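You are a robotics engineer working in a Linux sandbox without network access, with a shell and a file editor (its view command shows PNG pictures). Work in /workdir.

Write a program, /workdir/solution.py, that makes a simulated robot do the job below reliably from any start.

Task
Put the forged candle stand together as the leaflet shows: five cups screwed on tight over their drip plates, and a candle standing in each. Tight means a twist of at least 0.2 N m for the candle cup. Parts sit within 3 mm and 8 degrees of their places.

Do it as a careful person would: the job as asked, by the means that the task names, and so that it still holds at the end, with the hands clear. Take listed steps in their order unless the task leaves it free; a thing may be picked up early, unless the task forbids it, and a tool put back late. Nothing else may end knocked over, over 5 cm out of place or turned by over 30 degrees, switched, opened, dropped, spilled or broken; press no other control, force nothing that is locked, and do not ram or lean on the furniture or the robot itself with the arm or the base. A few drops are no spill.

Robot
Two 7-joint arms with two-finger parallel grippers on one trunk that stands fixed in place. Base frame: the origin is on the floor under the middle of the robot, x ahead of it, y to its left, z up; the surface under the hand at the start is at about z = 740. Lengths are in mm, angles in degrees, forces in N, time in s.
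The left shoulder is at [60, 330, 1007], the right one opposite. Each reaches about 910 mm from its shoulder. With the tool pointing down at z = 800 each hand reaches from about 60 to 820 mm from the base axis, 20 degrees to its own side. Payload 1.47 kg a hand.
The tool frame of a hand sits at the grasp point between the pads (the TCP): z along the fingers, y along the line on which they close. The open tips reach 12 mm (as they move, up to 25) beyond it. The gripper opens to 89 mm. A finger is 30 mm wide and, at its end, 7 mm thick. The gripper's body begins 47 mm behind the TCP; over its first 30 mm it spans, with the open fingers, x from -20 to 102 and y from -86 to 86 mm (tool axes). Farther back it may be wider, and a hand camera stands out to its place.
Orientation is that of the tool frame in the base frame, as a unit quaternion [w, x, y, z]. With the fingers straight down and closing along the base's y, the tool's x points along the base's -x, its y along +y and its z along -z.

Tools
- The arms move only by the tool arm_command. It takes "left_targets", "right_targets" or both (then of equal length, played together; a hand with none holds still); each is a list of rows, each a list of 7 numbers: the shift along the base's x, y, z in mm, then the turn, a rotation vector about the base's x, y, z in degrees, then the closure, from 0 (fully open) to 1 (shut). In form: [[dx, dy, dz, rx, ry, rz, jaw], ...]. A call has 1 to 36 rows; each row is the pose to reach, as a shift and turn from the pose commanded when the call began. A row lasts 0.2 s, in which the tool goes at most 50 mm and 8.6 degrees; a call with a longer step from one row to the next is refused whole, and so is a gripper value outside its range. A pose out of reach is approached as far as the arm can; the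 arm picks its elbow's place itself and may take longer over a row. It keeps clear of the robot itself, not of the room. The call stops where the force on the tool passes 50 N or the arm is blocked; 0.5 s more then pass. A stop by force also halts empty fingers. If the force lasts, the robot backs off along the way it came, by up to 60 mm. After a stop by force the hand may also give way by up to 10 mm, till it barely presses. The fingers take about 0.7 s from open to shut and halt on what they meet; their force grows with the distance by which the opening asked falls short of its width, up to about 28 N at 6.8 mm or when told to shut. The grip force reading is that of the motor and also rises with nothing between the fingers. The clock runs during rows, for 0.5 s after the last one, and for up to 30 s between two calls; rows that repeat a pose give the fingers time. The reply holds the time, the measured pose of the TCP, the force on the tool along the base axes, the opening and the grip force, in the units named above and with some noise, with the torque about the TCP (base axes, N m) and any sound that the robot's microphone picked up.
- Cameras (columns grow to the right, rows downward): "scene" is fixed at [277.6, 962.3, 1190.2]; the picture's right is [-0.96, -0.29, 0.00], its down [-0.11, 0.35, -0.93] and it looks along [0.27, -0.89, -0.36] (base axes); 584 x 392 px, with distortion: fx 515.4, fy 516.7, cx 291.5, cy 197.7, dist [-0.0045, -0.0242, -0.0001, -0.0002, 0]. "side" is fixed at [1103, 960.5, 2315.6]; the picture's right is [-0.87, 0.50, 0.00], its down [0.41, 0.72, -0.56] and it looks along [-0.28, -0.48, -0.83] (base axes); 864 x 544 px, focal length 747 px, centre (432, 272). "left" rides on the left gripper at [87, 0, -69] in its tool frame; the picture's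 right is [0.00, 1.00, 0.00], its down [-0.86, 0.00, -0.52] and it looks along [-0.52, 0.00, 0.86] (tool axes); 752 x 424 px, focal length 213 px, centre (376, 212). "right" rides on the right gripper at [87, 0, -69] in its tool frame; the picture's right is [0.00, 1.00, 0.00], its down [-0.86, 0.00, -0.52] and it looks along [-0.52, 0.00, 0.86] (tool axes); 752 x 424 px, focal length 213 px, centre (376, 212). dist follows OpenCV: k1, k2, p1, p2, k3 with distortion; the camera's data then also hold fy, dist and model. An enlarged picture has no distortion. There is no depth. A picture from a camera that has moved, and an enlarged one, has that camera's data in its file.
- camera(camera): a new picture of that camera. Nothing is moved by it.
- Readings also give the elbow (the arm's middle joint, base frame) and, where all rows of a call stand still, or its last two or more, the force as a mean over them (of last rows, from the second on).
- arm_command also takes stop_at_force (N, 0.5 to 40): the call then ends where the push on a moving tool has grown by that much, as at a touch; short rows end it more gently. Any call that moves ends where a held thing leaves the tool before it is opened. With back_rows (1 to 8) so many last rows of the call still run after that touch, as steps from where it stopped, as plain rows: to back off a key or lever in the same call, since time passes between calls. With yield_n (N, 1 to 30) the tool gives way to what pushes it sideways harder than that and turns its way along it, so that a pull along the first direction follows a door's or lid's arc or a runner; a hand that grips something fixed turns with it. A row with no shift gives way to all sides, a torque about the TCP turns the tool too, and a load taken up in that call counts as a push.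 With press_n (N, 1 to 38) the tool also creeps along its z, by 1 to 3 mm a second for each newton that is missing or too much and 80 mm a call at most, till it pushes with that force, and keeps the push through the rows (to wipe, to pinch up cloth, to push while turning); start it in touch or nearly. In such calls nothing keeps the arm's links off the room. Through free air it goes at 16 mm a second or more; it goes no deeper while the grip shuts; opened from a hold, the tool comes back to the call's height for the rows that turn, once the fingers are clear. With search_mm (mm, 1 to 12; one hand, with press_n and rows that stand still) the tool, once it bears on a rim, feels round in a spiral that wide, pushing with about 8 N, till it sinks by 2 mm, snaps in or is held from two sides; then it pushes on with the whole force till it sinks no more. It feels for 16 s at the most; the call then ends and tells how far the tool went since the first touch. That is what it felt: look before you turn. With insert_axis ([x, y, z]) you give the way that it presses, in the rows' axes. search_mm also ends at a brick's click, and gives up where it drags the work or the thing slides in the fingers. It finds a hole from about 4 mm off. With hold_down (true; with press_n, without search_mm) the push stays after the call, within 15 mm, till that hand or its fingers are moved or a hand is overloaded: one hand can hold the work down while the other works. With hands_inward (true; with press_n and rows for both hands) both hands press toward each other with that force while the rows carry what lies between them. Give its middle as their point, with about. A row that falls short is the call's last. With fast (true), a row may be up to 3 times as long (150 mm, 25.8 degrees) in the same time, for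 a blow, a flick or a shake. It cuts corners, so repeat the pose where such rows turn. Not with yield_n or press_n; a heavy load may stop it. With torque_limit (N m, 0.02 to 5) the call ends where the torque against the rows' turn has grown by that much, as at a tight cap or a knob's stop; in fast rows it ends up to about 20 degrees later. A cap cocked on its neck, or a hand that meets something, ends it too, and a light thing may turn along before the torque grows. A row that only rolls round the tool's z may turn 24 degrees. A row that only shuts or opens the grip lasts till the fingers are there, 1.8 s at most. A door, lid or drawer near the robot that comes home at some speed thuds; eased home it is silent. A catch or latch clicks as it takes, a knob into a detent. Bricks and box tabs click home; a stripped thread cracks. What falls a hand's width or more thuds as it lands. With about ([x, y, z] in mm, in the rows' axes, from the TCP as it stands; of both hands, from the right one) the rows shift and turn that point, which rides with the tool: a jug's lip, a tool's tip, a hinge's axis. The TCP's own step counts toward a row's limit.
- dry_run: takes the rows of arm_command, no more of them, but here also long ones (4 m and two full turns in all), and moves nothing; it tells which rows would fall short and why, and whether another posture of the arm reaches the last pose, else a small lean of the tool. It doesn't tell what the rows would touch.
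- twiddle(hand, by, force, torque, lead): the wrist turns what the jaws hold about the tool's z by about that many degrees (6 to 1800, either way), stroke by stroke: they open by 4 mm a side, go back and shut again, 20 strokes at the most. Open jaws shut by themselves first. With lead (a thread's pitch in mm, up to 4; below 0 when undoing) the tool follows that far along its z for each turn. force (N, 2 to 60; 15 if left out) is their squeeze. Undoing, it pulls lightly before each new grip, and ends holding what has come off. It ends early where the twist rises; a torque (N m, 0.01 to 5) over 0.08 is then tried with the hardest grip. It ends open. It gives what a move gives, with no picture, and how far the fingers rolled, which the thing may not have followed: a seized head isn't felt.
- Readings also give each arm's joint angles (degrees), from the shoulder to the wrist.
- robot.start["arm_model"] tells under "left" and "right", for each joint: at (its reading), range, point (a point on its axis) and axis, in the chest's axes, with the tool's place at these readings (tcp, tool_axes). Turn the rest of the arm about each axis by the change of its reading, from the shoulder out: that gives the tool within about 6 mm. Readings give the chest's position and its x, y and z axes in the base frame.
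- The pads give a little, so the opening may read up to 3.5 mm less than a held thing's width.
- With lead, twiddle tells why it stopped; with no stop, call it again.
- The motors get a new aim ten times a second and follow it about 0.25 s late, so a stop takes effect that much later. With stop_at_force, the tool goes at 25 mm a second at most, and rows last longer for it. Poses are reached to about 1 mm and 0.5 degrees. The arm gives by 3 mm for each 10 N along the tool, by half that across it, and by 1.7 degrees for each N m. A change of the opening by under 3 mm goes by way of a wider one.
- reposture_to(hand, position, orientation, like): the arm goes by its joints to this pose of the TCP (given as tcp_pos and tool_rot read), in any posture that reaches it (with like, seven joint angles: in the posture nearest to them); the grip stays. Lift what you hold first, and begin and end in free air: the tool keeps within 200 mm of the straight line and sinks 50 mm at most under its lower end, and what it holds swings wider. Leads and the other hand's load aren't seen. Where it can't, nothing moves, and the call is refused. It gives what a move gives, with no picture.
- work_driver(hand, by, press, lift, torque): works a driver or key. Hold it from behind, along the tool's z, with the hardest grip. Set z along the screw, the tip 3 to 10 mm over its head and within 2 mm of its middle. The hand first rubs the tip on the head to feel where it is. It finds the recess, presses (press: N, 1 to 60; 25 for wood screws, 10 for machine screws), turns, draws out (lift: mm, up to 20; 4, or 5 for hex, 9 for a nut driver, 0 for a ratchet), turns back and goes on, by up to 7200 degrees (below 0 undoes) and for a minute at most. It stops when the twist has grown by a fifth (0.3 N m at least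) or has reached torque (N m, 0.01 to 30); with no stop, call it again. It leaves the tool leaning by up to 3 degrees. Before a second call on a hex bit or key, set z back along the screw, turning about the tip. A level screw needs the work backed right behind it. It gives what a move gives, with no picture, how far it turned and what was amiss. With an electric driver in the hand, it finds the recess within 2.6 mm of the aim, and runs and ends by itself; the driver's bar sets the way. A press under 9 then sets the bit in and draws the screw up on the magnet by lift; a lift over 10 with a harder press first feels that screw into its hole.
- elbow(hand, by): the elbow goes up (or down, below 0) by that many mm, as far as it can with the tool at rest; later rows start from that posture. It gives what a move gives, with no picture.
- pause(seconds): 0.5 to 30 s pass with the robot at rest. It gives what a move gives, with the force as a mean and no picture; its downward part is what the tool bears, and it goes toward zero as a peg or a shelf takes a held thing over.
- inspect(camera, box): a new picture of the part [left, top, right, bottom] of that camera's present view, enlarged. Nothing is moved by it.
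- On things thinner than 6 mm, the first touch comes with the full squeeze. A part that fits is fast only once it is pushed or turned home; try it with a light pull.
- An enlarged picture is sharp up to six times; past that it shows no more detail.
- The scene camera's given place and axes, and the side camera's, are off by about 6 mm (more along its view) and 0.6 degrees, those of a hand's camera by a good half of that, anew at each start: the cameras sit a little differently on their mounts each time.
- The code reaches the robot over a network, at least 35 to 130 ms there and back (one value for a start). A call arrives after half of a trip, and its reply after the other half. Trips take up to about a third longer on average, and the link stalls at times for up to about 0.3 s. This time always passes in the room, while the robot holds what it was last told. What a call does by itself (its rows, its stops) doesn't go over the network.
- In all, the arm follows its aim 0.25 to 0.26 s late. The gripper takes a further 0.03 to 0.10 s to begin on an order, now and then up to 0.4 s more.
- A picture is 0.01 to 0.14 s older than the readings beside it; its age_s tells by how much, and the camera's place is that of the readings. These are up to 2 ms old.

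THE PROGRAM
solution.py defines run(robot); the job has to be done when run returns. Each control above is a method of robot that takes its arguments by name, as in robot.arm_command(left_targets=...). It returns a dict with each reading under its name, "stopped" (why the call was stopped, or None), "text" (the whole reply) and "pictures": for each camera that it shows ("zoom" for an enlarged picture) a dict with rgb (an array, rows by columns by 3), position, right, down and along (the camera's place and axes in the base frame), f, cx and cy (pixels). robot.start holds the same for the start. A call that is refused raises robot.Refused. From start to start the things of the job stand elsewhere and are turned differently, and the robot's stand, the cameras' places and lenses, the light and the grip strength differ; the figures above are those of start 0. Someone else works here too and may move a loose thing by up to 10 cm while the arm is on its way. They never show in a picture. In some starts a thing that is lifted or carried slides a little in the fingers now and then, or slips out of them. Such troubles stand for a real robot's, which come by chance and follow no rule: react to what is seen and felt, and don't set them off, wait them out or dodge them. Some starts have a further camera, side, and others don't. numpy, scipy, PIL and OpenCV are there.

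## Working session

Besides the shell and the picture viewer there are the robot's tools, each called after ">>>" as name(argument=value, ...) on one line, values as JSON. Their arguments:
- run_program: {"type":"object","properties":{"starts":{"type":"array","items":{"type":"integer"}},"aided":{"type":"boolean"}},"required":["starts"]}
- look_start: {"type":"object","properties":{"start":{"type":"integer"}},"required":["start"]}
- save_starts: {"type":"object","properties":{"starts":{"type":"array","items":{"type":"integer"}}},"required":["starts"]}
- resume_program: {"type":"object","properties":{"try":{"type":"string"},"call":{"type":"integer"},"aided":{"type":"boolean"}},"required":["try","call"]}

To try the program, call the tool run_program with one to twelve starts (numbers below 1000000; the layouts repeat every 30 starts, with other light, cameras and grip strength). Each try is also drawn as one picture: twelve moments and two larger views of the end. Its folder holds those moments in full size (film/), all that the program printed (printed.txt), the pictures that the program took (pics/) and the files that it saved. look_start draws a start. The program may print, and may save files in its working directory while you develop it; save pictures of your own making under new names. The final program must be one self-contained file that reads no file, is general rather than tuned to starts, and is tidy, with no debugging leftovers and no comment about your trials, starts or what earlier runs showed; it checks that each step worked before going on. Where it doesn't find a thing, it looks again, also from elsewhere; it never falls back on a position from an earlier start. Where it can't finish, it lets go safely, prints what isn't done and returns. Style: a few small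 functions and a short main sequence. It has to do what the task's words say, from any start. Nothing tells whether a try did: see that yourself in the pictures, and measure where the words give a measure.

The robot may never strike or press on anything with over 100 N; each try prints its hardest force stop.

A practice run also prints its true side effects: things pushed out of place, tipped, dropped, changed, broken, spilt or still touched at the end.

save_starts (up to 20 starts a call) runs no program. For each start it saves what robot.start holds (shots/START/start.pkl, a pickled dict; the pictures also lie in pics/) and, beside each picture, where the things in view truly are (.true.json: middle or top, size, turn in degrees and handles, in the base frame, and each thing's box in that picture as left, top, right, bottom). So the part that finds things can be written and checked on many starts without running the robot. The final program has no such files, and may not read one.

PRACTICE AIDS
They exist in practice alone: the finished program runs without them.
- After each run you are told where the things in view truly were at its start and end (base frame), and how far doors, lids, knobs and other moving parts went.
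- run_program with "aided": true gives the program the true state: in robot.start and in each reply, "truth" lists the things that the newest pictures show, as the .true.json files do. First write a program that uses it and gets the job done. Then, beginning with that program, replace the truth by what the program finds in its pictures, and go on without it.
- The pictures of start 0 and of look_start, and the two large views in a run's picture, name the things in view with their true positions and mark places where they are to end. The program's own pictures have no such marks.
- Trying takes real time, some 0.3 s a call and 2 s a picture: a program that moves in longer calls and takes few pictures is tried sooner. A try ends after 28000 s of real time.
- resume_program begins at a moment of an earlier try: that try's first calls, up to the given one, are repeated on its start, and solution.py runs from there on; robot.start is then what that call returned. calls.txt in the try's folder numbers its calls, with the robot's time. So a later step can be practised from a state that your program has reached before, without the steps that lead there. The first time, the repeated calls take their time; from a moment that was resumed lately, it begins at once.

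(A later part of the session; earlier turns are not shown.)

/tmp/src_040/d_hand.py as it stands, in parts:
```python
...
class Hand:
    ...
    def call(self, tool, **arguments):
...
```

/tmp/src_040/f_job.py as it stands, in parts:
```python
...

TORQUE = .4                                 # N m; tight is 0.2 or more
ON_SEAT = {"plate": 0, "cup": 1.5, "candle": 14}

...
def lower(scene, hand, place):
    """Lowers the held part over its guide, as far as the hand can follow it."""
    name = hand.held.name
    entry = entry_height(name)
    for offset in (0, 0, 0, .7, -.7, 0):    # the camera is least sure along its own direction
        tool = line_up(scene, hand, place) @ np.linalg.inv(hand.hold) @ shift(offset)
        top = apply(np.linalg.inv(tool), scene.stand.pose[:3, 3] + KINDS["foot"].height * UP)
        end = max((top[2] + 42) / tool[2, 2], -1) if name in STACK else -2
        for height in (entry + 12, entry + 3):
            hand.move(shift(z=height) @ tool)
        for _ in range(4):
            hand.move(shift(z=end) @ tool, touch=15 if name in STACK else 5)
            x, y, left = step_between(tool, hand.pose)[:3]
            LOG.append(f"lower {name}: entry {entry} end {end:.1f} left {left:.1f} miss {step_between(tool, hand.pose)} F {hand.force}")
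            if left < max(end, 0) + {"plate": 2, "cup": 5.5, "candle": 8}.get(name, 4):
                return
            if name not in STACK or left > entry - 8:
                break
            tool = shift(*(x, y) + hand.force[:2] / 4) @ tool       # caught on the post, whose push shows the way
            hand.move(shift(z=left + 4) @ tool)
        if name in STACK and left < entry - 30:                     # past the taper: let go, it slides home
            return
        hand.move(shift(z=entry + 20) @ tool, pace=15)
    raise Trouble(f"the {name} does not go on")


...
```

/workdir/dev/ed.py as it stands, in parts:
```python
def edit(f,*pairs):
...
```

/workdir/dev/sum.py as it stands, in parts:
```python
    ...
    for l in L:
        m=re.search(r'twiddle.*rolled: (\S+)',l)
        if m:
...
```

>>> run_program(starts=[60,61,62,63,64,65,66,67,68])

```text
start 60: the program ran to its end; ended at 1539 s after 524 calls; force stops 0; side effects: none; picture: runs/040_start60/film.png
truly, at the start (base frame, mm): candle stand foot middle [687.0, 2.0, 840.0], turned -68.0 degrees; twisted sleeve middle [898.0, 204.0, 771.0], turned 28.0 degrees; long scrolled arm middle [771.0, 278.0, 768.0], turned -87.0 degrees; brass collar middle [511.0, 71.0, 753.0], turned -136.0 degrees; short scrolled arm middle [679.0, 440.0, 765.0], turned 91.0 degrees; bright spindle middle [688.0, 252.0, 763.0], turned 15.0 degrees; drip plate middle [585.0, -196.0, 760.0], turned -60.0 degrees; candle middle [521.0, 377.0, 791.0], turned -88.0 degrees; drip plate middle [631.0, -274.0, 760.0], turned -60.0 degrees; candle middle [523.0, 321.0, 791.0], turned -88.0 degrees; drip plate middle [676.0, -351.0, 760.0], turned -60.0 degrees; candle middle [525.0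, 265.0, 791.0], turned -88.0 degrees; drip plate middle [677.0, -195.0, 760.0], turned -60.0 degrees; candle middle [527.0, 209.0, 791.0], turned -88.0 degrees; drip plate middle [722.0, -272.0, 760.0], turned -60.0 degrees; candle middle [529.0, 153.0, 791.0], turned -88.0 degrees
truly, at the end (base frame, mm): candle stand foot middle [399.0, -60.0, 840.0], turned -46.0 degrees; twisted sleeve middle [398.0, -60.0, 795.0], turned 2.0 degrees; long scrolled arm middle [399.0, -61.0, 854.0], turned -46.0 degrees; brass collar middle [399.0, -61.0, 855.0], turned -146.0 degrees; short scrolled arm middle [399.0, -61.0, 893.0], turned -136.0 degrees; bright spindle middle [399.0, -61.0, 907.0], turned -30.0 degrees; drip plate middle [399.0, -61.0, 934.0], turned -30.0 degrees; candle middle [399.0, -61.0, 990.0], turned -132.0 degrees; drip plate middle [336.0, -121.0, 912.0], turned -32.0 degrees; candle middle [462.0, 0.0, 968.0], turned -88.0 degrees; drip plate middle [311.0, 28.0, 876.0], turned 31.0 degrees; candle middle [336.0, -122.0, 968.0], turned -103.0 degrees; drip plate middle [462.0, 0.0, 912.0], turned -32.0 degrees; candle middle [486.0, -150.0, 932.0], turned -88.0 degrees; drip plate middle [486.0, -150.0, 876.0], turned -105.0 degrees; candle middle [312.0, 29.0, 932.0], turned -73.0 degrees
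Trouble: the foot left the fingers
The candle stand is together.

start 61: the program ran to its end; ended at 1615 s after 519 calls; force stops 0; side effects: none; picture: runs/040_start61/film.png
truly, at the start (base frame, mm): candle stand foot middle [791.0, 110.0, 840.0], turned -178.0 degrees; twisted sleeve middle [498.0, 43.0, 771.0], turned -47.0 degrees; long scrolled arm middle [937.0, 344.0, 768.0], turned -43.0 degrees; brass collar middle [604.0, 325.0, 753.0], turned 87.0 degrees; short scrolled arm middle [740.0, 350.0, 765.0], turned -91.0 degrees; bright spindle middle [639.0, 199.0, 763.0], turned 106.0 degrees; drip plate middle [700.0, -189.0, 760.0], turned -92.0 degrees; candle middle [402.0, 385.0, 791.0], turned -65.0 degrees; drip plate middle [697.0, -279.0, 760.0], turned -92.0 degrees; candle middle [426.0, 335.0, 791.0], turned -65.0 degrees; drip plate middle [694.0, -369.0, 760.0], turned -92.0 degrees; candle middle [450.0, 284.0, 791.0], turned -65.0 degrees; drip plate middle [778.0, -236.0, 760.0], turned -92.0 degrees; candle middle [473.0, 233.0, 791.0], turned -65.0 degrees; drip plate middle [776.0, -326.0, 760.0], turned -92.0 degrees; candle middle [497.0, 182.0, 791.0], turned -65.0 degrees
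truly, at the end (base frame, mm): candle stand foot middle [463.0, -2.0, 840.0], turned -177.0 degrees; twisted sleeve middle [464.0, -2.0, 795.0], turned -79.0 degrees; long scrolled arm middle [464.0, -2.0, 854.0], turned 3.0 degrees; brass collar middle [463.0, -2.0, 855.0], turned 48.0 degrees; short scrolled arm middle [464.0, -2.0, 893.0], turned 93.0 degrees; bright spindle middle [463.0, -2.0, 907.0], turned 79.0 degrees; drip plate middle [463.0, -2.0, 934.0], turned -70.0 degrees; candle middle [464.0, -2.0, 990.0], turned -119.0 degrees; drip plate middle [458.0, 85.0, 912.0], turned -27.0 degrees; candle middle [460.0, 86.0, 968.0], turned -76.0 degrees; drip plate middle [339.0, -8.0, 876.0], turned -42.0 degrees; candle middle [468.0, -90.0, 968.0], turned -78.0 degrees; drip plate middle [467.0, -89.0, 912.0], turned -177.0 degrees; candle middle [588.0, 3.0, 932.0], turned -62.0 degrees; drip plate middle [588.0, 3.0, 876.0], turned 108.0 degrees; candle middle [339.0, -9.0, 932.0], turned -47.0 degrees
Trouble: the cup is not where it was
The candle stand is together.

start 62: the program ran to its end; ended at 1284 s after 432 calls; force stops 0; side effects: none; picture: runs/040_start62/film.png
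truly, at the start (base frame, mm): candle stand foot middle [652.0, 157.0, 840.0], turned 94.0 degrees; twisted sleeve middle [674.0, 590.0, 771.0], turned -167.0 degrees; long scrolled arm middle [902.0, 215.0, 768.0], turned -152.0 degrees; brass collar middle [611.0, 312.0, 753.0], turned -21.0 degrees; short scrolled arm middle [687.0, 453.0, 765.0], turned -92.0 degrees; bright spindle middle [487.0, 239.0, 763.0], turned -80.0 degrees; drip plate middle [721.0, -32.0, 760.0], turned -108.0 degrees; candle middle [497.0, 575.0, 791.0], turned -83.0 degrees; drip plate middle [692.0, -118.0, 760.0], turned -108.0 degrees; candle middle [504.0, 520.0, 791.0], turned -83.0 degrees; drip plate middle [664.0, -203.0, 760.0], turned -108.0 degrees; candle middle [510.0, 464.0, 791.0], turned -83.0 degrees; drip plate middle [783.0, -100.0, 760.0], turned -108.0 degrees; candle middle [517.0, 408.0, 791.0], turned -83.0 degrees; drip plate middle [754.0, -185.0, 760.0], turned -108.0 degrees; candle middle [523.0, 353.0, 791.0], turned -83.0 degrees
truly, at the end (base frame, mm): candle stand foot middle [378.0, 60.0, 840.0], turned 94.0 degrees; twisted sleeve middle [378.0, 60.0, 795.0], turned 81.0 degrees; long scrolled arm middle [378.0, 60.0, 854.0], turned 94.0 degrees; brass collar middle [379.0, 60.0, 855.0], turned -62.0 degrees; short scrolled arm middle [378.0, 60.0, 893.0], turned -176.0 degrees; bright spindle middle [378.0, 60.0, 907.0], turned -106.0 degrees; drip plate middle [378.0, 60.0, 934.0], turned -120.0 degrees; candle middle [378.0, 60.0, 990.0], turned -155.0 degrees; drip plate middle [465.0, 66.0, 912.0], turned -92.0 degrees; candle middle [466.0, 65.0, 968.0], turned -170.0 degrees; drip plate middle [291.0, 55.0, 912.0], turned -89.0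 degrees; candle middle [291.0, 54.0, 968.0], turned 160.0 degrees; drip plate middle [369.0, 184.0, 876.0], turned -89.0 degrees; candle middle [387.0, -65.0, 932.0], turned 160.0 degrees; drip plate middle [387.0, -64.0, 876.0], turned -86.0 degrees; candle middle [369.0, 184.0, 932.0], turned -66.0 degrees
The candle stand is together.

start 63: the program ran to its end; ended at 1355 s after 486 calls; force stops 0; side effects: none; picture: runs/040_start63/film.png
truly, at the start (base frame, mm): candle stand foot middle [687.0, 111.0, 840.0], turned 35.0 degrees; twisted sleeve middle [599.0, 603.0, 771.0], turned 129.0 degrees; long scrolled arm middle [886.0, 373.0, 768.0], turned -17.0 degrees; brass collar middle [537.0, 508.0, 753.0], turned -111.0 degrees; short scrolled arm middle [899.0, 193.0, 765.0], turned -62.0 degrees; bright spindle middle [700.0, 306.0, 763.0], turned -2.0 degrees; drip plate middle [700.0, -51.0, 760.0], turned -108.0 degrees; candle middle [398.0, 447.0, 791.0], turned -83.0 degrees; drip plate middle [671.0, -136.0, 760.0], turned -108.0 degrees; candle middle [405.0, 391.0, 791.0], turned -83.0 degrees; drip plate middle [643.0, -221.0, 760.0], turned -108.0 degrees; candle middle [412.0, 336.0, 791.0], turned -83.0 degrees; drip plate middle [762.0, -119.0, 760.0], turned -108.0 degrees; candle middle [419.0, 280.0, 791.0], turned -83.0 degrees; drip plate middle [733.0, -204.0, 760.0], turned -108.0 degrees; candle middle [426.0, 224.0, 791.0], turned -83.0 degrees
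truly, at the end (base frame, mm): candle stand foot middle [399.0, -60.0, 840.0], turned 34.0 degrees; twisted sleeve middle [399.0, -61.0, 795.0], turned 31.0 degrees; long scrolled arm middle [399.0, -60.0, 854.0], turned 34.0 degrees; brass collar middle [399.0, -60.0, 855.0], turned 161.0 degrees; short scrolled arm middle [399.0, -60.0, 893.0], turned -55.0 degrees; bright spindle middle [399.0, -60.0, 907.0], turned -54.0 degrees; drip plate middle [350.0, 12.0, 912.0], turned -39.0 degrees; candle middle [399.0, -61.0, 990.0], turned -153.0 degrees; drip plate middle [399.0, -60.0, 934.0], turned -98.0 degrees; candle middle [349.0, 13.0, 968.0], turned 178.0 degrees; drip plate middle [449.0, -132.0, 912.0], turned -149.0 degrees; candle middle [450.0, -133.0, 968.0], turned -93.0 degrees; drip plate middle [503.0, 11.0, 876.0], turned -90.0 degrees; candle middle [503.0, 11.0, 932.0], turned -79.0 degrees; drip plate middle [297.0, -131.0, 876.0], turned -62.0 degrees; candle middle [296.0, -130.0, 932.0], turned -108.0 degrees
The candle stand is together.

start 64: the program ran to its end; ended at 1233 s after 429 calls; force stops 0; side effects: none; picture: runs/040_start64/film.png
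truly, at the start (base frame, mm): candle stand foot middle [653.0, 112.0, 840.0], turned -164.0 degrees; twisted sleeve middle [646.0, 412.0, 771.0], turned 76.0 degrees; long scrolled arm middle [765.0, 380.0, 768.0], turned -89.0 degrees; brass collar middle [395.0, 363.0, 753.0], turned -76.0 degrees; short scrolled arm middle [706.0, 438.0, 765.0], turned -89.0 degrees; bright spindle middle [821.0, 253.0, 763.0], turned -65.0 degrees; drip plate middle [687.0, -80.0, 760.0], turned -100.0 degrees; candle middle [545.0, 507.0, 791.0], turned -91.0 degrees; drip plate middle [671.0, -169.0, 760.0], turned -100.0 degrees; candle middle [544.0, 451.0, 791.0], turned -91.0 degrees; drip plate middle [655.0, -257.0, 760.0], turned -100.0 degrees; candle middle [543.0, 395.0, 791.0], turned -91.0 degrees; drip plate middle [758.0, -139.0, 760.0], turned -100.0 degrees; candle middle [542.0, 339.0, 791.0], turned -91.0 degrees; drip plate middle [741.0, -228.0, 760.0], turned -100.0 degrees; candle middle [541.0, 283.0, 791.0], turned -91.0 degrees
truly, at the end (base frame, mm): candle stand foot middle [422.0, -20.0, 840.0], turned -165.0 degrees; twisted sleeve middle [423.0, -20.0, 795.0], turned 11.0 degrees; long scrolled arm middle [422.0, -19.0, 854.0], turned -166.0 degrees; brass collar middle [421.0, -19.0, 855.0], turned -124.0 degrees; short scrolled arm middle [422.0, -19.0, 893.0], turned 105.0 degrees; bright spindle middle [422.0, -19.0, 907.0], turned -111.0 degrees; drip plate middle [422.0, -19.0, 934.0], turned -70.0 degrees; candle middle [422.0, -20.0, 990.0], turned -150.0 degrees; drip plate middle [399.0, 65.0, 912.0], turned -41.0 degrees; candle middle [399.0, 66.0, 968.0], turned -179.0 degrees; drip plate middle [445.0, -104.0, 912.0],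 turned -25.0 degrees; candle middle [445.0, -104.0, 968.0], turned 180.0 degrees; drip plate middle [542.0, 11.0, 876.0], turned -115.0 degrees; candle middle [543.0, 12.0, 932.0], turned -165.0 degrees; drip plate middle [301.0, -50.0, 876.0], turned -100.0 degrees; candle middle [301.0, -51.0, 932.0], turned -105.0 degrees
The candle stand is together.

start 65: the program ran to its end; ended at 1470 s after 475 calls; force stops 0; side effects: none; picture: runs/040_start65/film.png
truly, at the start (base frame, mm): candle stand foot middle [676.0, 1.0, 840.0], turned 144.0 degrees; twisted sleeve middle [503.0, -44.0, 771.0], turned -177.0 degrees; long scrolled arm middle [866.0, 119.0, 768.0], turned 97.0 degrees; brass collar middle [459.0, 340.0, 753.0], turned -77.0 degrees; short scrolled arm middle [676.0, 259.0, 765.0], turned 58.0 degrees; bright spindle middle [687.0, 403.0, 763.0], turned -71.0 degrees; drip plate middle [690.0, -188.0, 760.0], turned -82.0 degrees; candle middle [525.0, 432.0, 791.0], turned -90.0 degrees; drip plate middle [703.0, -277.0, 760.0], turned -82.0 degrees; candle middle [525.0, 376.0, 791.0], turned -90.0 degrees; drip plate middle [715.0, -366.0, 760.0], turned -82.0 degrees; candle middle [525.0, 320.0, 791.0], turned -90.0 degrees; drip plate middle [775.0, -221.0, 760.0], turned -82.0 degrees; candle middle [525.0, 264.0, 791.0], turned -90.0 degrees; drip plate middle [788.0, -310.0, 760.0], turned -82.0 degrees; candle middle [525.0, 208.0, 791.0], turned -90.0 degrees
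truly, at the end (base frame, mm): candle stand foot middle [420.0, -80.0, 840.0], turned 144.0 degrees; twisted sleeve middle [419.0, -79.0, 795.0], turned -175.0 degrees; long scrolled arm middle [420.0, -80.0, 854.0], turned 142.0 degrees; brass collar middle [420.0, -79.0, 855.0], turned -143.0 degrees; short scrolled arm middle [419.0, -80.0, 893.0], turned -127.0 degrees; bright spindle middle [419.0, -79.0, 907.0], turned -125.0 degrees; drip plate middle [420.0, -79.0, 934.0], turned -51.0 degrees; candle middle [420.0, -80.0, 990.0], turned -157.0 degrees; drip plate middle [472.0, -9.0, 912.0], turned -44.0 degrees; candle middle [473.0, -9.0, 968.0], turned -172.0 degrees; drip plate middle [367.0, -150.0, 912.0], turned -60.0 degrees; candle middle [367.0, -150.0, 968.0], turned -96.0 degrees; drip plate middle [518.0, -156.0, 876.0], turned -89.0 degrees; candle middle [519.0, -156.0, 932.0], turned -81.0 degrees; drip plate middle [321.0, -3.0, 876.0], turned -7.0 degrees; candle middle [321.0, -3.0, 932.0], turned -96.0 degrees
The candle stand is together.

start 66: the program ran to its end; ended at 1359 s after 450 calls; force stops 0; side effects: none; picture: runs/040_start66/film.png
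truly, at the start (base frame, mm): candle stand foot middle [754.0, 64.0, 840.0], turned -180.0 degrees; twisted sleeve middle [768.0, 248.0, 771.0], turned -9.0 degrees; long scrolled arm middle [822.0, 335.0, 768.0], turned 180.0 degrees; brass collar middle [584.0, 85.0, 753.0], turned -42.0 degrees; short scrolled arm middle [647.0, 490.0, 765.0], turned 89.0 degrees; bright spindle middle [445.0, 348.0, 763.0], turned -76.0 degrees; drip plate middle [627.0, -71.0, 760.0], turned -86.0 degrees; candle middle [513.0, 444.0, 791.0], turned -85.0 degrees; drip plate middle [634.0, -161.0, 760.0], turned -86.0 degrees; candle middle [518.0, 388.0, 791.0], turned -85.0 degrees; drip plate middle [641.0, -251.0, 760.0], turned -86.0 degrees; candle middle [523.0, 332.0, 791.0], turned -85.0 degrees; drip plate middle [710.0, -110.0, 760.0], turned -86.0 degrees; candle middle [528.0, 276.0, 791.0], turned -85.0 degrees; drip plate middle [717.0, -200.0, 760.0], turned -86.0 degrees; candle middle [533.0, 220.0, 791.0], turned -85.0 degrees
truly, at the end (base frame, mm): candle stand foot middle [420.0, 41.0, 840.0], turned -180.0 degrees; twisted sleeve middle [420.0, 40.0, 795.0], turned -35.0 degrees; long scrolled arm middle [420.0, 41.0, 854.0], turned 180.0 degrees; brass collar middle [420.0, 41.0, 855.0], turned -78.0 degrees; short scrolled arm middle [420.0, 41.0, 893.0], turned -90.0 degrees; bright spindle middle [420.0, 41.0, 907.0], turned -137.0 degrees; drip plate middle [420.0, 41.0, 934.0], turned -101.0 degrees; candle middle [420.0, 40.0, 990.0], turned -145.0 degrees; drip plate middle [421.0, 128.0, 912.0], turned -29.0 degrees; candle middle [421.0, 129.0, 968.0], turned -70.0 degrees; drip plate middle [296.0, 42.0, 876.0], turned -54.0 degrees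; candle middle [420.0, -48.0, 968.0], turned -86.0 degrees; drip plate middle [420.0, -47.0, 912.0], turned -39.0 degrees; candle middle [546.0, 40.0, 932.0], turned -71.0 degrees; drip plate middle [546.0, 40.0, 876.0], turned -68.0 degrees; candle middle [296.0, 42.0, 932.0], turned -85.0 degrees
The candle stand is together.

start 67: the program ran to its end; ended at 1225 s after 446 calls; force stops 0; side effects: none; picture: runs/040_start67/film.png
truly, at the start (base frame, mm): candle stand foot middle [586.0, 27.0, 840.0], turned 167.0 degrees; twisted sleeve middle [744.0, 49.0, 771.0], turned 78.0 degrees; long scrolled arm middle [826.0, 263.0, 768.0], turned 91.0 degrees; brass collar middle [610.0, 189.0, 753.0], turned -153.0 degrees; short scrolled arm middle [659.0, 374.0, 765.0], turned 119.0 degrees; bright spindle middle [593.0, 504.0, 763.0], turned 27.0 degrees; drip plate middle [548.0, -146.0, 760.0], turned -89.0 degrees; candle middle [396.0, 357.0, 791.0], turned -79.0 degrees; drip plate middle [550.0, -236.0, 760.0], turned -89.0 degrees; candle middle [407.0, 302.0, 791.0], turned -79.0 degrees; drip plate middle [552.0, -326.0, 760.0], turned -89.0 degrees; candle middle [418.0, 247.0, 791.0], turned -79.0 degrees; drip plate middle [629.0, -189.0, 760.0], turned -89.0 degrees; candle middle [429.0, 192.0, 791.0], turned -79.0 degrees; drip plate middle [631.0, -279.0, 760.0], turned -89.0 degrees; candle middle [440.0, 137.0, 791.0], turned -79.0 degrees
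truly, at the end (base frame, mm): candle stand foot middle [427.0, -22.0, 840.0], turned 166.0 degrees; twisted sleeve middle [426.0, -24.0, 795.0], turned 54.0 degrees; long scrolled arm middle [427.0, -22.0, 854.0], turned 166.0 degrees; brass collar middle [427.0, -22.0, 855.0], turned 177.0 degrees; short scrolled arm middle [427.0, -22.0, 893.0], turned 76.0 degrees; bright spindle middle [426.0, -22.0, 907.0], turned -34.0 degrees; drip plate middle [427.0, -22.0, 934.0], turned -103.0 degrees; candle middle [427.0, -22.0, 990.0], turned -123.0 degrees; drip plate middle [404.0, -108.0, 912.0], turned -58.0 degrees; candle middle [449.0, 63.0, 968.0], turned -63.0 degrees; drip plate middle [306.0, 9.0, 876.0], turned -60.0 degrees; candle middle [404.0, -107.0, 968.0], turned -107.0 degrees; drip plate middle [448.0, 62.0, 912.0], turned -58.0 degrees; candle middle [548.0, -52.0, 932.0], turned -108.0 degrees; drip plate middle [548.0, -52.0, 876.0], turned -59.0 degrees; candle middle [306.0, 9.0, 932.0], turned -93.0 degrees
The candle stand is together.

start 68: the program ran to its end; ended at 1576 s after 548 calls; force stops 0; side effects: none; picture: runs/040_start68/film.png
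truly, at the start (base frame, mm): candle stand foot middle [704.0, -42.0, 840.0], turned 18.0 degrees; twisted sleeve middle [536.0, -39.0, 771.0], turned 177.0 degrees; long scrolled arm middle [698.0, 418.0, 768.0], turned -97.0 degrees; brass collar middle [512.0, 80.0, 753.0], turned 0.0 degrees; short scrolled arm middle [814.0, 180.0, 765.0], turned -76.0 degrees; bright spindle middle [647.0, 226.0, 763.0], turned -143.0 degrees; drip plate middle [654.0, -218.0, 760.0], turned -74.0 degrees; candle middle [441.0, 408.0, 791.0], turned -70.0 degrees; drip plate middle [679.0, -305.0, 760.0], turned -74.0 degrees; candle middle [460.0, 356.0, 791.0], turned -70.0 degrees; drip plate middle [705.0, -391.0, 760.0], turned -74.0 degrees; candle middle [479.0, 303.0, 791.0], turned -70.0 degrees; drip plate middle [743.0, -239.0, 760.0], turned -74.0 degrees; candle middle [498.0, 250.0, 791.0], turned -70.0 degrees; drip plate middle [769.0, -325.0, 760.0], turned -74.0 degrees; candle middle [517.0, 198.0, 791.0], turned -70.0 degrees
truly, at the end (base frame, mm): candle stand foot middle [399.0, 81.0, 840.0], turned 18.0 degrees; twisted sleeve middle [398.0, 82.0, 795.0], turned -176.0 degrees; long scrolled arm middle [398.0, 80.0, 854.0], turned -162.0 degrees; brass collar middle [398.0, 81.0, 855.0], turned 6.0 degrees; short scrolled arm middle [398.0, 81.0, 893.0], turned -71.0 degrees; bright spindle middle [398.0, 81.0, 907.0], turned -176.0 degrees; drip plate middle [398.0, 81.0, 934.0], turned -42.0 degrees; candle middle [398.0, 81.0, 990.0], turned -118.0 degrees; drip plate middle [426.0, -1.0, 912.0], turned 4.0 degrees; candle middle [371.0, 165.0, 968.0], turned -67.0 degrees; drip plate middle [280.0, 40.0, 876.0], turned -12.0 degrees;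 candle middle [427.0, -2.0, 968.0], turned -83.0 degrees; drip plate middle [370.0, 164.0, 912.0], turned -41.0 degrees; candle middle [518.0, 119.0, 932.0], turned -64.0 degrees; drip plate middle [518.0, 120.0, 876.0], turned -101.0 degrees; candle middle [279.0, 41.0, 932.0], turned -81.0 degrees
Trouble: the plate left the fingers
The candle stand is together.
```

```bash
cd /workdir && python3 dev/sum.py 040
```

```text
## 040_start60 [1539s c524] end cpu 330 rss 317
   [c319] lower plate: entry 10 end -2.0 left 4.9 
   low: look_ 1.21#11foot sight 0.73#16long check 0.55#25shor line_ 0.42#14slee confi 0.62#27shor turns 1102 1105 1332 1264 1309
## 040_start61 [1615s c519] end cpu 302 rss 341
   [c167] lower short arm: entry 73 end 5.4 left 48.5 
   [c296] TROUBLE the cup is not where it was
   low: look_ 1.28#9foot sight 0.02#57cup check 0.64#25shor line_ 0.68#30spin confi 0.66#13slee turns 1497 1105 1413 1091 1085
## 040_start62 [1284s c432] end cpu 197 rss 305
   low: look_ 1.30#3foot sight 0.68#22spin check 0.67#19shor line_ 0.58#28plat confi 0.63#13long turns 1234 1081 1105 1105 1105
## 040_start63 [1355s c486] end cpu 221 rss 309
   [c173] lower short arm: entry 73 end -1.0 left 48.6 
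   [c175] lower short arm: entry 73 end -1.0 left 47.3 
   [c227] lower plate: entry 10 end -2.0 left 5.4 
   [c413] lower candle: entry 21.5 end -2.0 left 17.2 
   low: look_ 1.05#9foot sight 0.79#23shor check 0.80#51plat line_ 0.69#61cup confi 0.66#17long turns 1151 1115 1111 1105 1095
## 040_start64 [1233s c429] end cpu 198 rss 314
   low: look_ 1.09#3foot sight 0.73#20spin check 0.65#17shor line_ 0.69#14coll confi 0.67#19shor turns 1143 1105 1071 1106 1101
## 040_start65 [1470s c475] end cpu 232 rss 306
   low: look_ 1.09#0 sight 0.71#13long check 0.61#23shor line_ 0.61#32plat confi 0.60#25shor turns 1151 1096 1321 1259 1732
## 040_start66 [1359s c450] end cpu 209 rss 306
   [c339] lower cup: entry 8.5 end -2.0 left 6.8 
   low: look_ 1.10#7foot sight 0.73#20shor check 0.64#21shor line_ 0.60#30plat confi 0.67#23shor turns 1413 1105 1243 1124 1106
## 040_start67 [1225s c446] end cpu 207 rss 311
   [c293] lower cup: entry 8.5 end -2.0 left 7.9 
   [c372] lower candle: entry 21.5 end -2.0 left 16.0 
   low: look_ 1.24#0 sight 0.74#20shor check 0.63#21shor line_ 0.64#26spin confi 0.64#85cand turns 1121 1105 1105 1081 1065
## 040_start68 [1576s c548] end cpu 314 rss 344
   [c171] lower short arm: entry 73 end -1.0 left 3.7 
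   [c207] lower plate: entry 10 end -2.0 left 9.0 
   [c310] found 12 of 12 plate [577 14 739] 1 1.63*
   [c355] lower cup: entry 8.5 end -2.0 left 8.4 
   [c437] lower cup: entry 8.5 end -2.0 left 7.3 
   low: look_ 1.17#0 sight 0.65#23shor check 0.67#15long line_ 0.55#71cup confi 0.14#47plat turns 1150 1122 1115 1277 1124
```

View /workdir/runs/040_start68/film.png

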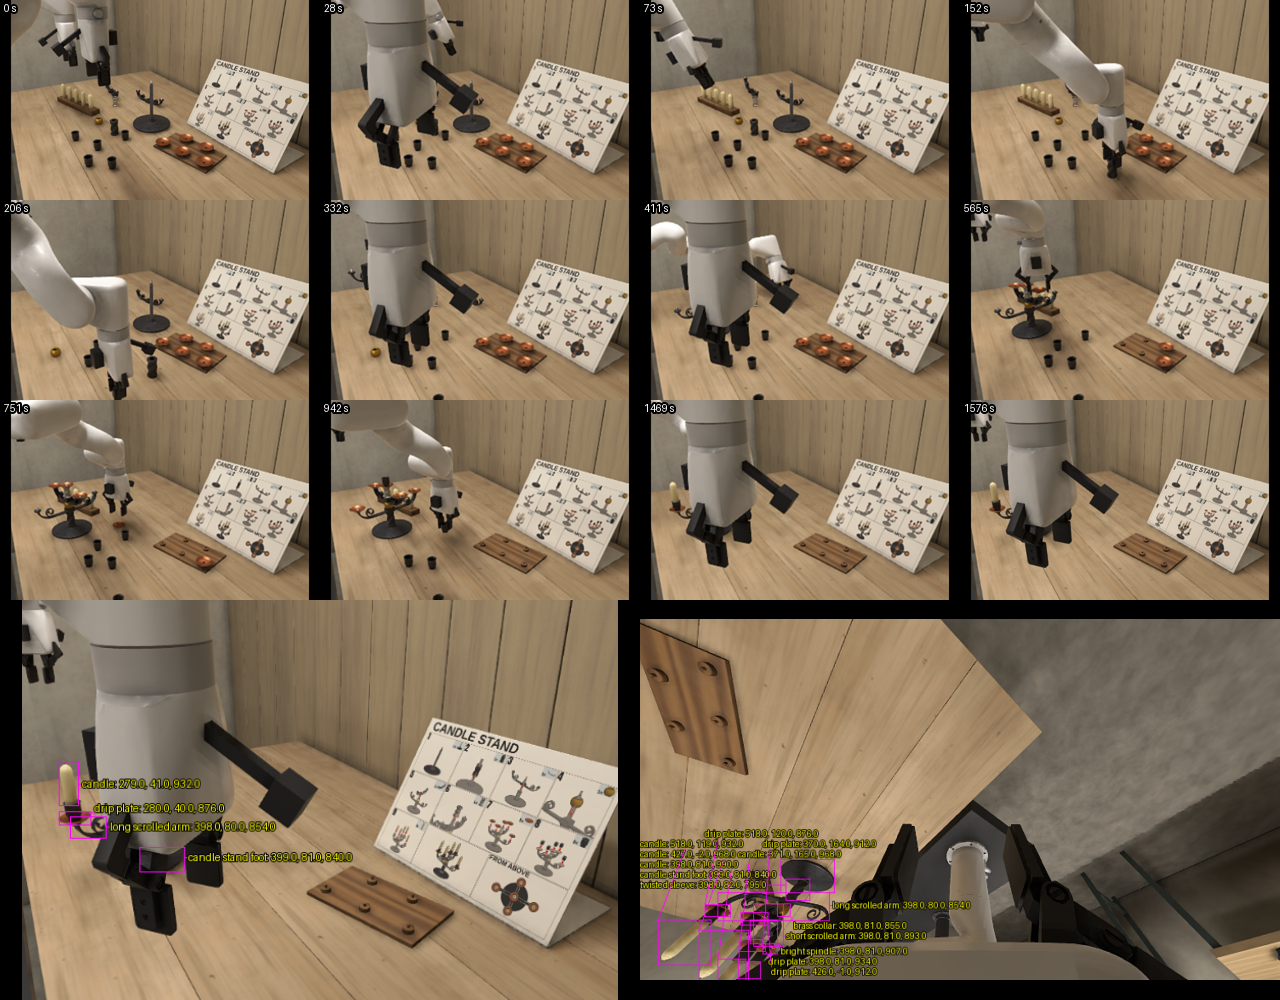

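```bash
cd /workdir && grep -n "twiddle" runs/040_start65/log.txt | tail -5 | cut -c1-260; echo; grep -n -B6 -A6 "TROUBLE" runs/040_start60/log.txt | cut -c1-200; echo; grep -n -B3 -A3 "left the tool" runs/040_start60/moves.txt | cut -c1-330
```

```text
145:[1023s c330] twiddle  | fingers rolled: 1050.0 | strokes: 7 z 912.2
146:[1057s c331] twiddle  | fingers rolled: 209.0 | strokes: 4 | stopped: the twist at the wrist rose to the torque asked for z 912.5
160:[1171s c362] twiddle  | fingers rolled: 1060.0 | strokes: 7 z 913.2
161:[1242s c363] twiddle  | fingers rolled: 599.0 | strokes: 8 z 913.2
162:[1256s c364] twiddle  | fingers rolled: 73.0 | strokes: 2 | stopped: the twist at the wrist rose to the torque asked for z 913.3

10-[137s c44]   fit#1 sight 0.91 at [517.3 -13.1 740. ] moved [-0.9 -0.1  0.   0.   0.   0. ]
11-[143s c48] put_down cup at [346.7 114.9 740. ] lean 0 [346.7 114.9 778.7] yaw 60 tilt 0
12-[146s c50]   fit#2 check_hold 0.94 at [346.9 114.9 776.3] moved [ 0.4  1.   1.   0.1 -0.1 -0.3]
13-[151s c54] take foot left [680.1  -0.5 877.4] yaw 22 tilt 45
14-[189s c61]   fit#3 sight 1.12 at [688.    2.3 740. ] moved [1.3 0.2 0.  0.  0.  0. ]
15-[198s c65] NOTE stopped in row 18 (left hand): the held thing left the tool; the commanded pose is now the measured one
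16:[200s c67] TROUBLE the foot left the fingers
17-[200s c67] free_hands  cpu 63
18-[269s c108] fixture [(0.96, array([526., 265.]), 92), (0.96, array([526., 265.]), -88)] 142 26
19-[269s c108] fixture [(0.26, array([ 664., -254.]), 120), (0.63, array([ 665., -254.]), -60)] 118 67
20-[269s c108] stand 0.95
21-[286s c110]   fit#4 look_down_post 1.26 at [636.8  11.9 740. ] moved [-0.9 -0.1  0.   0.   0.   0. ]
22-[286s c110]   turned 0.98 yaw -45.5

38-[190s c62] left n=1 [ 14.5   5.1 -14.   -0.1  -0.    0.4   0.7] -> [653.8, -11.2, 906.0] w=28.3 F=[-0.3, -0.1, 0.2] T=[0.04, -0.02, 0.03] q=[-98 -49 123  95  -2  31  68] 
39-[193s c63] left n=2 [ 26.6  10.5 -28.2  -0.1  -0.   -0.1   0.7] -> [680.5, -0.6, 877.8] w=28.3 F=[-0.7, 0.1, 0.0] T=[0.0, 0.0, -0.02] q=[-104  -54  126   92    0   28   66] 
40-[194s c64] left n=1 [0. 0. 0. 0. 0. 0. 1.] -> [680.4, -0.7, 877.7] w=12.1 F=[-0.1, -1.4, 0.3] T=[-0.03, -0.13, 0.02] q=[-103  -54  126   92    0   28   67] 
41:[198s c65] left n=22 [-197.8  -81.1    0.1    0.2    0.1   19.5    1. ] -> [530.6, -62.7, 877.8] w=0.0 F=[-1.2, -0.2, -0.4] T=[-0.02, -0.07, -0.01] q=[-80 -54 118  96   0  50  88] stopped in row 18 (left hand): the held thing left the tool; the commanded pose is now the measured one
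42-[199s c66] left n=1 [0.  0.  0.  0.  0.  0.  0.8] -> [531.0, -62.9, 878.2] w=15.8 F=[-0.7, 0.3, -0.2] T=[0.03, -0.01, 0.01] q=[-80 -54 118  96   0  49  88] 
43-[200s c67] left n=3 [-29.  -20.9  35.3   0.2   0.1   0.1   0.8] -> [502.4, -83.7, 914.4] w=15.8 F=[-0.3, 0.4, 0.8] T=[-0.01, -0.03, 0.01] q=[-76 -51 116  94   0  56  89] 
44-[201s c68] left n=3 [-23.  -16.6  28.8  -0.   -0.1  -0.1   0.8] -> [479.6, -101.0, 943.7] w=15.8 F=[0.0, -0.7, 0.3] T=[0.01, 0.02, 0.0] q=[-73 -50 114  91   0  61  89] 
```

```bash
cd /workdir && ls runs/040_start65; sed -n '355,368p' runs/040_start65/calls.txt | cut -c1-250; sed -n '150,168p' runs/040_start65/log.txt | cut -c1-220; grep -h "twiddle" runs/039_*/log.txt runs/040_*/log.txt | sed 's/.*rolled: //; s/| stopped: the twist at the wrist rose to the torque asked for/T/; s/| strokes: //' | tr '\n' ';' | cut -c1-4000
```

```text
calls.txt
film
film.png
fits
log.txt
moves.txt
pics
printed.txt
solution.py
state_0.pkl
state_126.pkl
state_142.pkl
state_160.pkl
state_176.pkl
state_194.pkl
state_210.pkl
state_226.pkl
state_243.pkl
state_260.pkl
state_279.pkl
state_298.pkl
state_317.pkl
state_336.pkl
state_369.pkl
state_387.pkl
state_406.pkl
state_41.pkl
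state_425.pkl
state_442.pkl
state_471.pkl
state_82.pkl
state_98.pkl
views_39.pkl
355 1101.8 s arm_command
356 1103.1 s arm_command
357 1106.0 s arm_command
358 1106.1 s inspect
359 1107.5 s arm_command
360 1108.3 s arm_command
361 1109.7 s arm_command
362 1170.7 s twiddle
363 1241.5 s twiddle
364 1255.9 s twiddle
365 1256.9 s arm_command
366 1257.9 s arm_command
367 1260.3 s arm_command
368 1263.1 s arm_command
[1064s c336] take cup right [413.6  50.1 781.8] yaw 105 tilt 15
[1078s c339]   fit#70 sight 0.92 at [413.8  49.4 740. ] moved [ 0.2 -0.7  0.   0.   0.   0. ]
[1084s c343] put_down cup at [371.1 161.5 740. ] lean 0 [371.1 161.6 781.8] yaw 60 tilt 15
[1086s c345]   fit#71 check_hold 1.09 at [370.4 162.5 776.4] moved [ 0.2  0.3  0.6  0.  -0.1 -0.1]
[1092s c349] take cup right [371.1 161.5 778.7] yaw 60 tilt 0
[1097s c352]   fit#72 sight 0.95 at [369.6 160.8 740. ] moved [-1.5 -0.7  0.   0.   0.   0. ]
[1106s c358]   fit#73 check_hold 1.00 at [319.3  -3.3 910.8] moved [-0.5 -0.4  1.2  0.1  0.6 -0.3]
[1106s c358]   fit#74 line_up 0.94 at [419.4 -79.5 740. ] moved [ 0.3 -0.2  0.   0.   0.   0. ]
[1106s c358]   fit#75 line_up 0.82 at [419.2 -79.5 740. ] moved [-0.2  0.   0.   0.   0.   0. ]
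[1110s c361] lower cup: entry 8.5 end -2.0 left 3.4 miss [ 0.3  0.6  3.4 -0.2  0.  -0.2] F [-0.1 -0.4  1.1]
[1171s c362] twiddle  | fingers rolled: 1060.0 | strokes: 7 z 913.2
[1242s c363] twiddle  | fingers rolled: 599.0 | strokes: 8 z 913.2
[1256s c364] twiddle  | fingers rolled: 73.0 | strokes: 2 | stopped: the twist at the wrist rose to the torque asked for z 913.3
[1263s c369]   fit#76 confirm 1.02 at [320.5  -2.1 873.9] moved [0.4 0.9 0.4 0.  0.  0. ]
[1263s c369] confirm cup: score 1.02 off [0.4 0.9 0.4 0.  0.  0. ]
[1263s c369] mount candle cpu 192
[1263s c369] take candle left [524.  207.9 812. ] yaw -45 tilt 0
[1277s c374]   fit#77 sight 1.11 at [526.1 206.7 745. ] moved [ 2.1 -1.2  0.  -0.6 -0.5  0. ]
[1287s c380]   fit#78 check_hold 1.08 at [320.7  -1.9 935.6] moved [-0.9  1.4  0.6  0.8  0.4 -0.2]
1050.0 7 z 970.4;183.0 4 T z 970.4;1050.0 7 z 947.6;55.0 2 T z 947.0;1040.0 7 z 946.7;64.0 3 T z 946.9;1090.0 7 z 914.8;45.0 2 T z 914.7;1060.0 7 z 912.4;45.0 2 T z 912.7;1030.0 7 z 969.8;100.0 3 T z 970.1;1060.0 7 z 947.3;420.0 8 z 947.4;38.0 2 T z 947.7;1050.0 7 z 948.2;64.0 3 T z 948.4;1070.0 7 z 913.9;45.0 2 T z 914.1;1110.0 7 z 911.3;2.0 2 T z 911.6;1040.0 7 z 970.2;184.0 4 T z 970.5;1050.0 7 z 947.4;55.0 2 T z 947.8;1040.0 7 z 948.0;55.0 2 T z 947.6;1070.0 7 z 913.1;55.0 2 T z 913.4;1050.0 7 z 912.0;38.0 2 T z 912.9;1110.0 7 z 969.7;2.0 2 T z 969.5;1040.0 7 z 949.5;55.0 2 T z 949.3;1075.0 8 T z 950.0;1080.0 7 z 912.5;1.0 2 T z 912.6;1100.0 7 z 912.0;2.0 2 T z 911.9;1050.0 7 z 969.5;183.0 4 T z 969.6;1050.0 7 z 950.1;56.0 2 T z 950.0;1050.0 7 z 950.5;56.0 2 T z 950.9;1050.0 7 z 913.0;55.0 2 T z 912.9;1010.0 7 z 912.1;93.0 4 T z 912.5;1050.0 7 z 970.3;184.0 4 T z 970.2;1050.0 7 z 948.4;63.0 3 T z 948.3;1050.0 7 z 949.3;37.0 2 T z 949.5;1060.0 7 z 912.5;62.0 2 T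 z 912.7;1060.0 7 z 913.0;54.0 3 T z 912.9;1040.0 7 z 971.9;551.0 9 T z 972.4;1060.0 7 z 950.4;62.0 2 T z 950.4;1060.0 7 z 947.8;64.0 3 T z 948.0;1040.0 7 z 912.3;55.0 2 T z 912.2;1050.0 7 z 912.7;267.0 4 T z 912.7;1100.0 7 z 970.9;55.0 2 T z 971.3;1050.0 7 z 947.8;55.0 2 T z 947.8;1075.0 8 T z 948.3;1060.0 7 z 911.9;63.0 3 T z 912.2;1040.0 7 z 912.3;55.0 2 T z 912.6;1090.0 7 z 971.2;11.0 2 T z 971.4;1056.0 8 T z 950.6;1066.0 9 T z 948.6;1060.0 7 z 913.1;21.0 2 T z 913.1;1040.0 7 z 912.3;183.0 4 T z 912.8;1102.0 8 T z 969.1;1060.0 7 z 948.4;45.0 2 T z 948.3;1100.0 7 z 947.5;232.0 5 T z 948.3;1060.0 7 z 912.9;204.0 4 T z 914.0;1060.0 7 z 911.0;249.0 4 T z 911.5;1040.0 7 z 971.7;457.0 7 T z 971.2;1060.0 7 z 949.0;45.0 2 T z 948.9;1050.0 7 z 950.3;363.0 6 T z 950.1;1070.0 7 z 912.4;21.0 2 T z 912.5;1040.0 7 z 913.5;45.0 2 T z 913.4;1050.0 7 z 970.0;184.0 4 T z 969.8;1060.0 7 z 949.5;21.0 2 T z 949.7;1060.0 7 z 947.0;45.0 2 T z 947.0;1050.0 7 z 910.7;55.0 2 T z 910.8;1060.0 7 z 911.7;45.0 2 T z 911.8;1100.0 7 z 969.5;51.0 2 T z 969.9;1060.0 7 z 948.9;55.0 2 T z 948.5;1090.0 7 z 949.3;21.0 2 T z 949.0;1050.0 7 z 910.8;55.0 2 T z 910.6;1095.0 8 T z 912.7;1050.0 7 z 968.5;93.0 3 T z 967.8;1050.0 7 z 951.5;55.0 2 T z 951.4;1050.0 7 z 948.2;21.0 2 T z 948.4;1060.0 7 z 910.8;46.0 2 T z 911.2;1090.0 7 z 913.6;11.0 2 T z 913.8;1100.0 7 z 970.6;51.0 2 T z 970.5;1050.0 7 z 949.0;46.0 2 T z 948.9;1100.0 7 z 947.1;221.0 4 T z 948.3;1050.0 7 z 912.2;209.0 4 T z 912.5;1060.0 7 z 913.2;599.0 8 z 913.2;73.0 2 T z 913.3;1050.0 7 z 972.5;363.0 5 T z 972.3;1050.0 7 z 948.6;55.0 2 T z 949.0;1060.0 7 z 948.2;183.0 5 T z 947.8;1060.0 7 z 911.7;64.0 3 T z 911.6;1060.0 7 z 910.8;46.0 2 T z 911.4;1060.0 7 z 970.4;61.0 2 T z 970.1;1050.0 7 z 948.9;55.0 2 T z 949.6;1060.0 7 z 948.5;45.0 2 T z 948.8;1060.0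 7 z 912.6;21.0 2 T z 912.8;1065.0 8 T z 911.5;1050.0 7 z 971.0;100.0 3 T z 971.3;1060.0 7 z 948.0;62.0 2 T z 948.3;1060.0 7 z 947.3;55.0 2 T z 947.5;1020.0 7 z 914.1;257.0 4 T z 914.3;1060.0 7 z 911.7;64.0 3 T z 911.8;
```

```bash
cd /workdir && python3 - <<'E'
import sys
sys.path.insert(0,'dev')
from ed import edit
edit('src/f_job.py',
("TORQUE = .4                                 # N m; tight is 0.2 or more\n","TORQUES = .4, .4, .4, .3, .3                # N m, call by call, less if the fingers slide; tight is 0.2 or more\n"),
("""    for _ in range(4):
        text = hand.call("twiddle", hand=hand.side, by=1440, lead=1, torque=TORQUE)["text"]
""","""    for torque in TORQUES:
        text = hand.call("twiddle", hand=hand.side, by=1440, lead=1, torque=torque)["text"]
"""))
E
sh dev/build.sh
```

```text
(no output)
```

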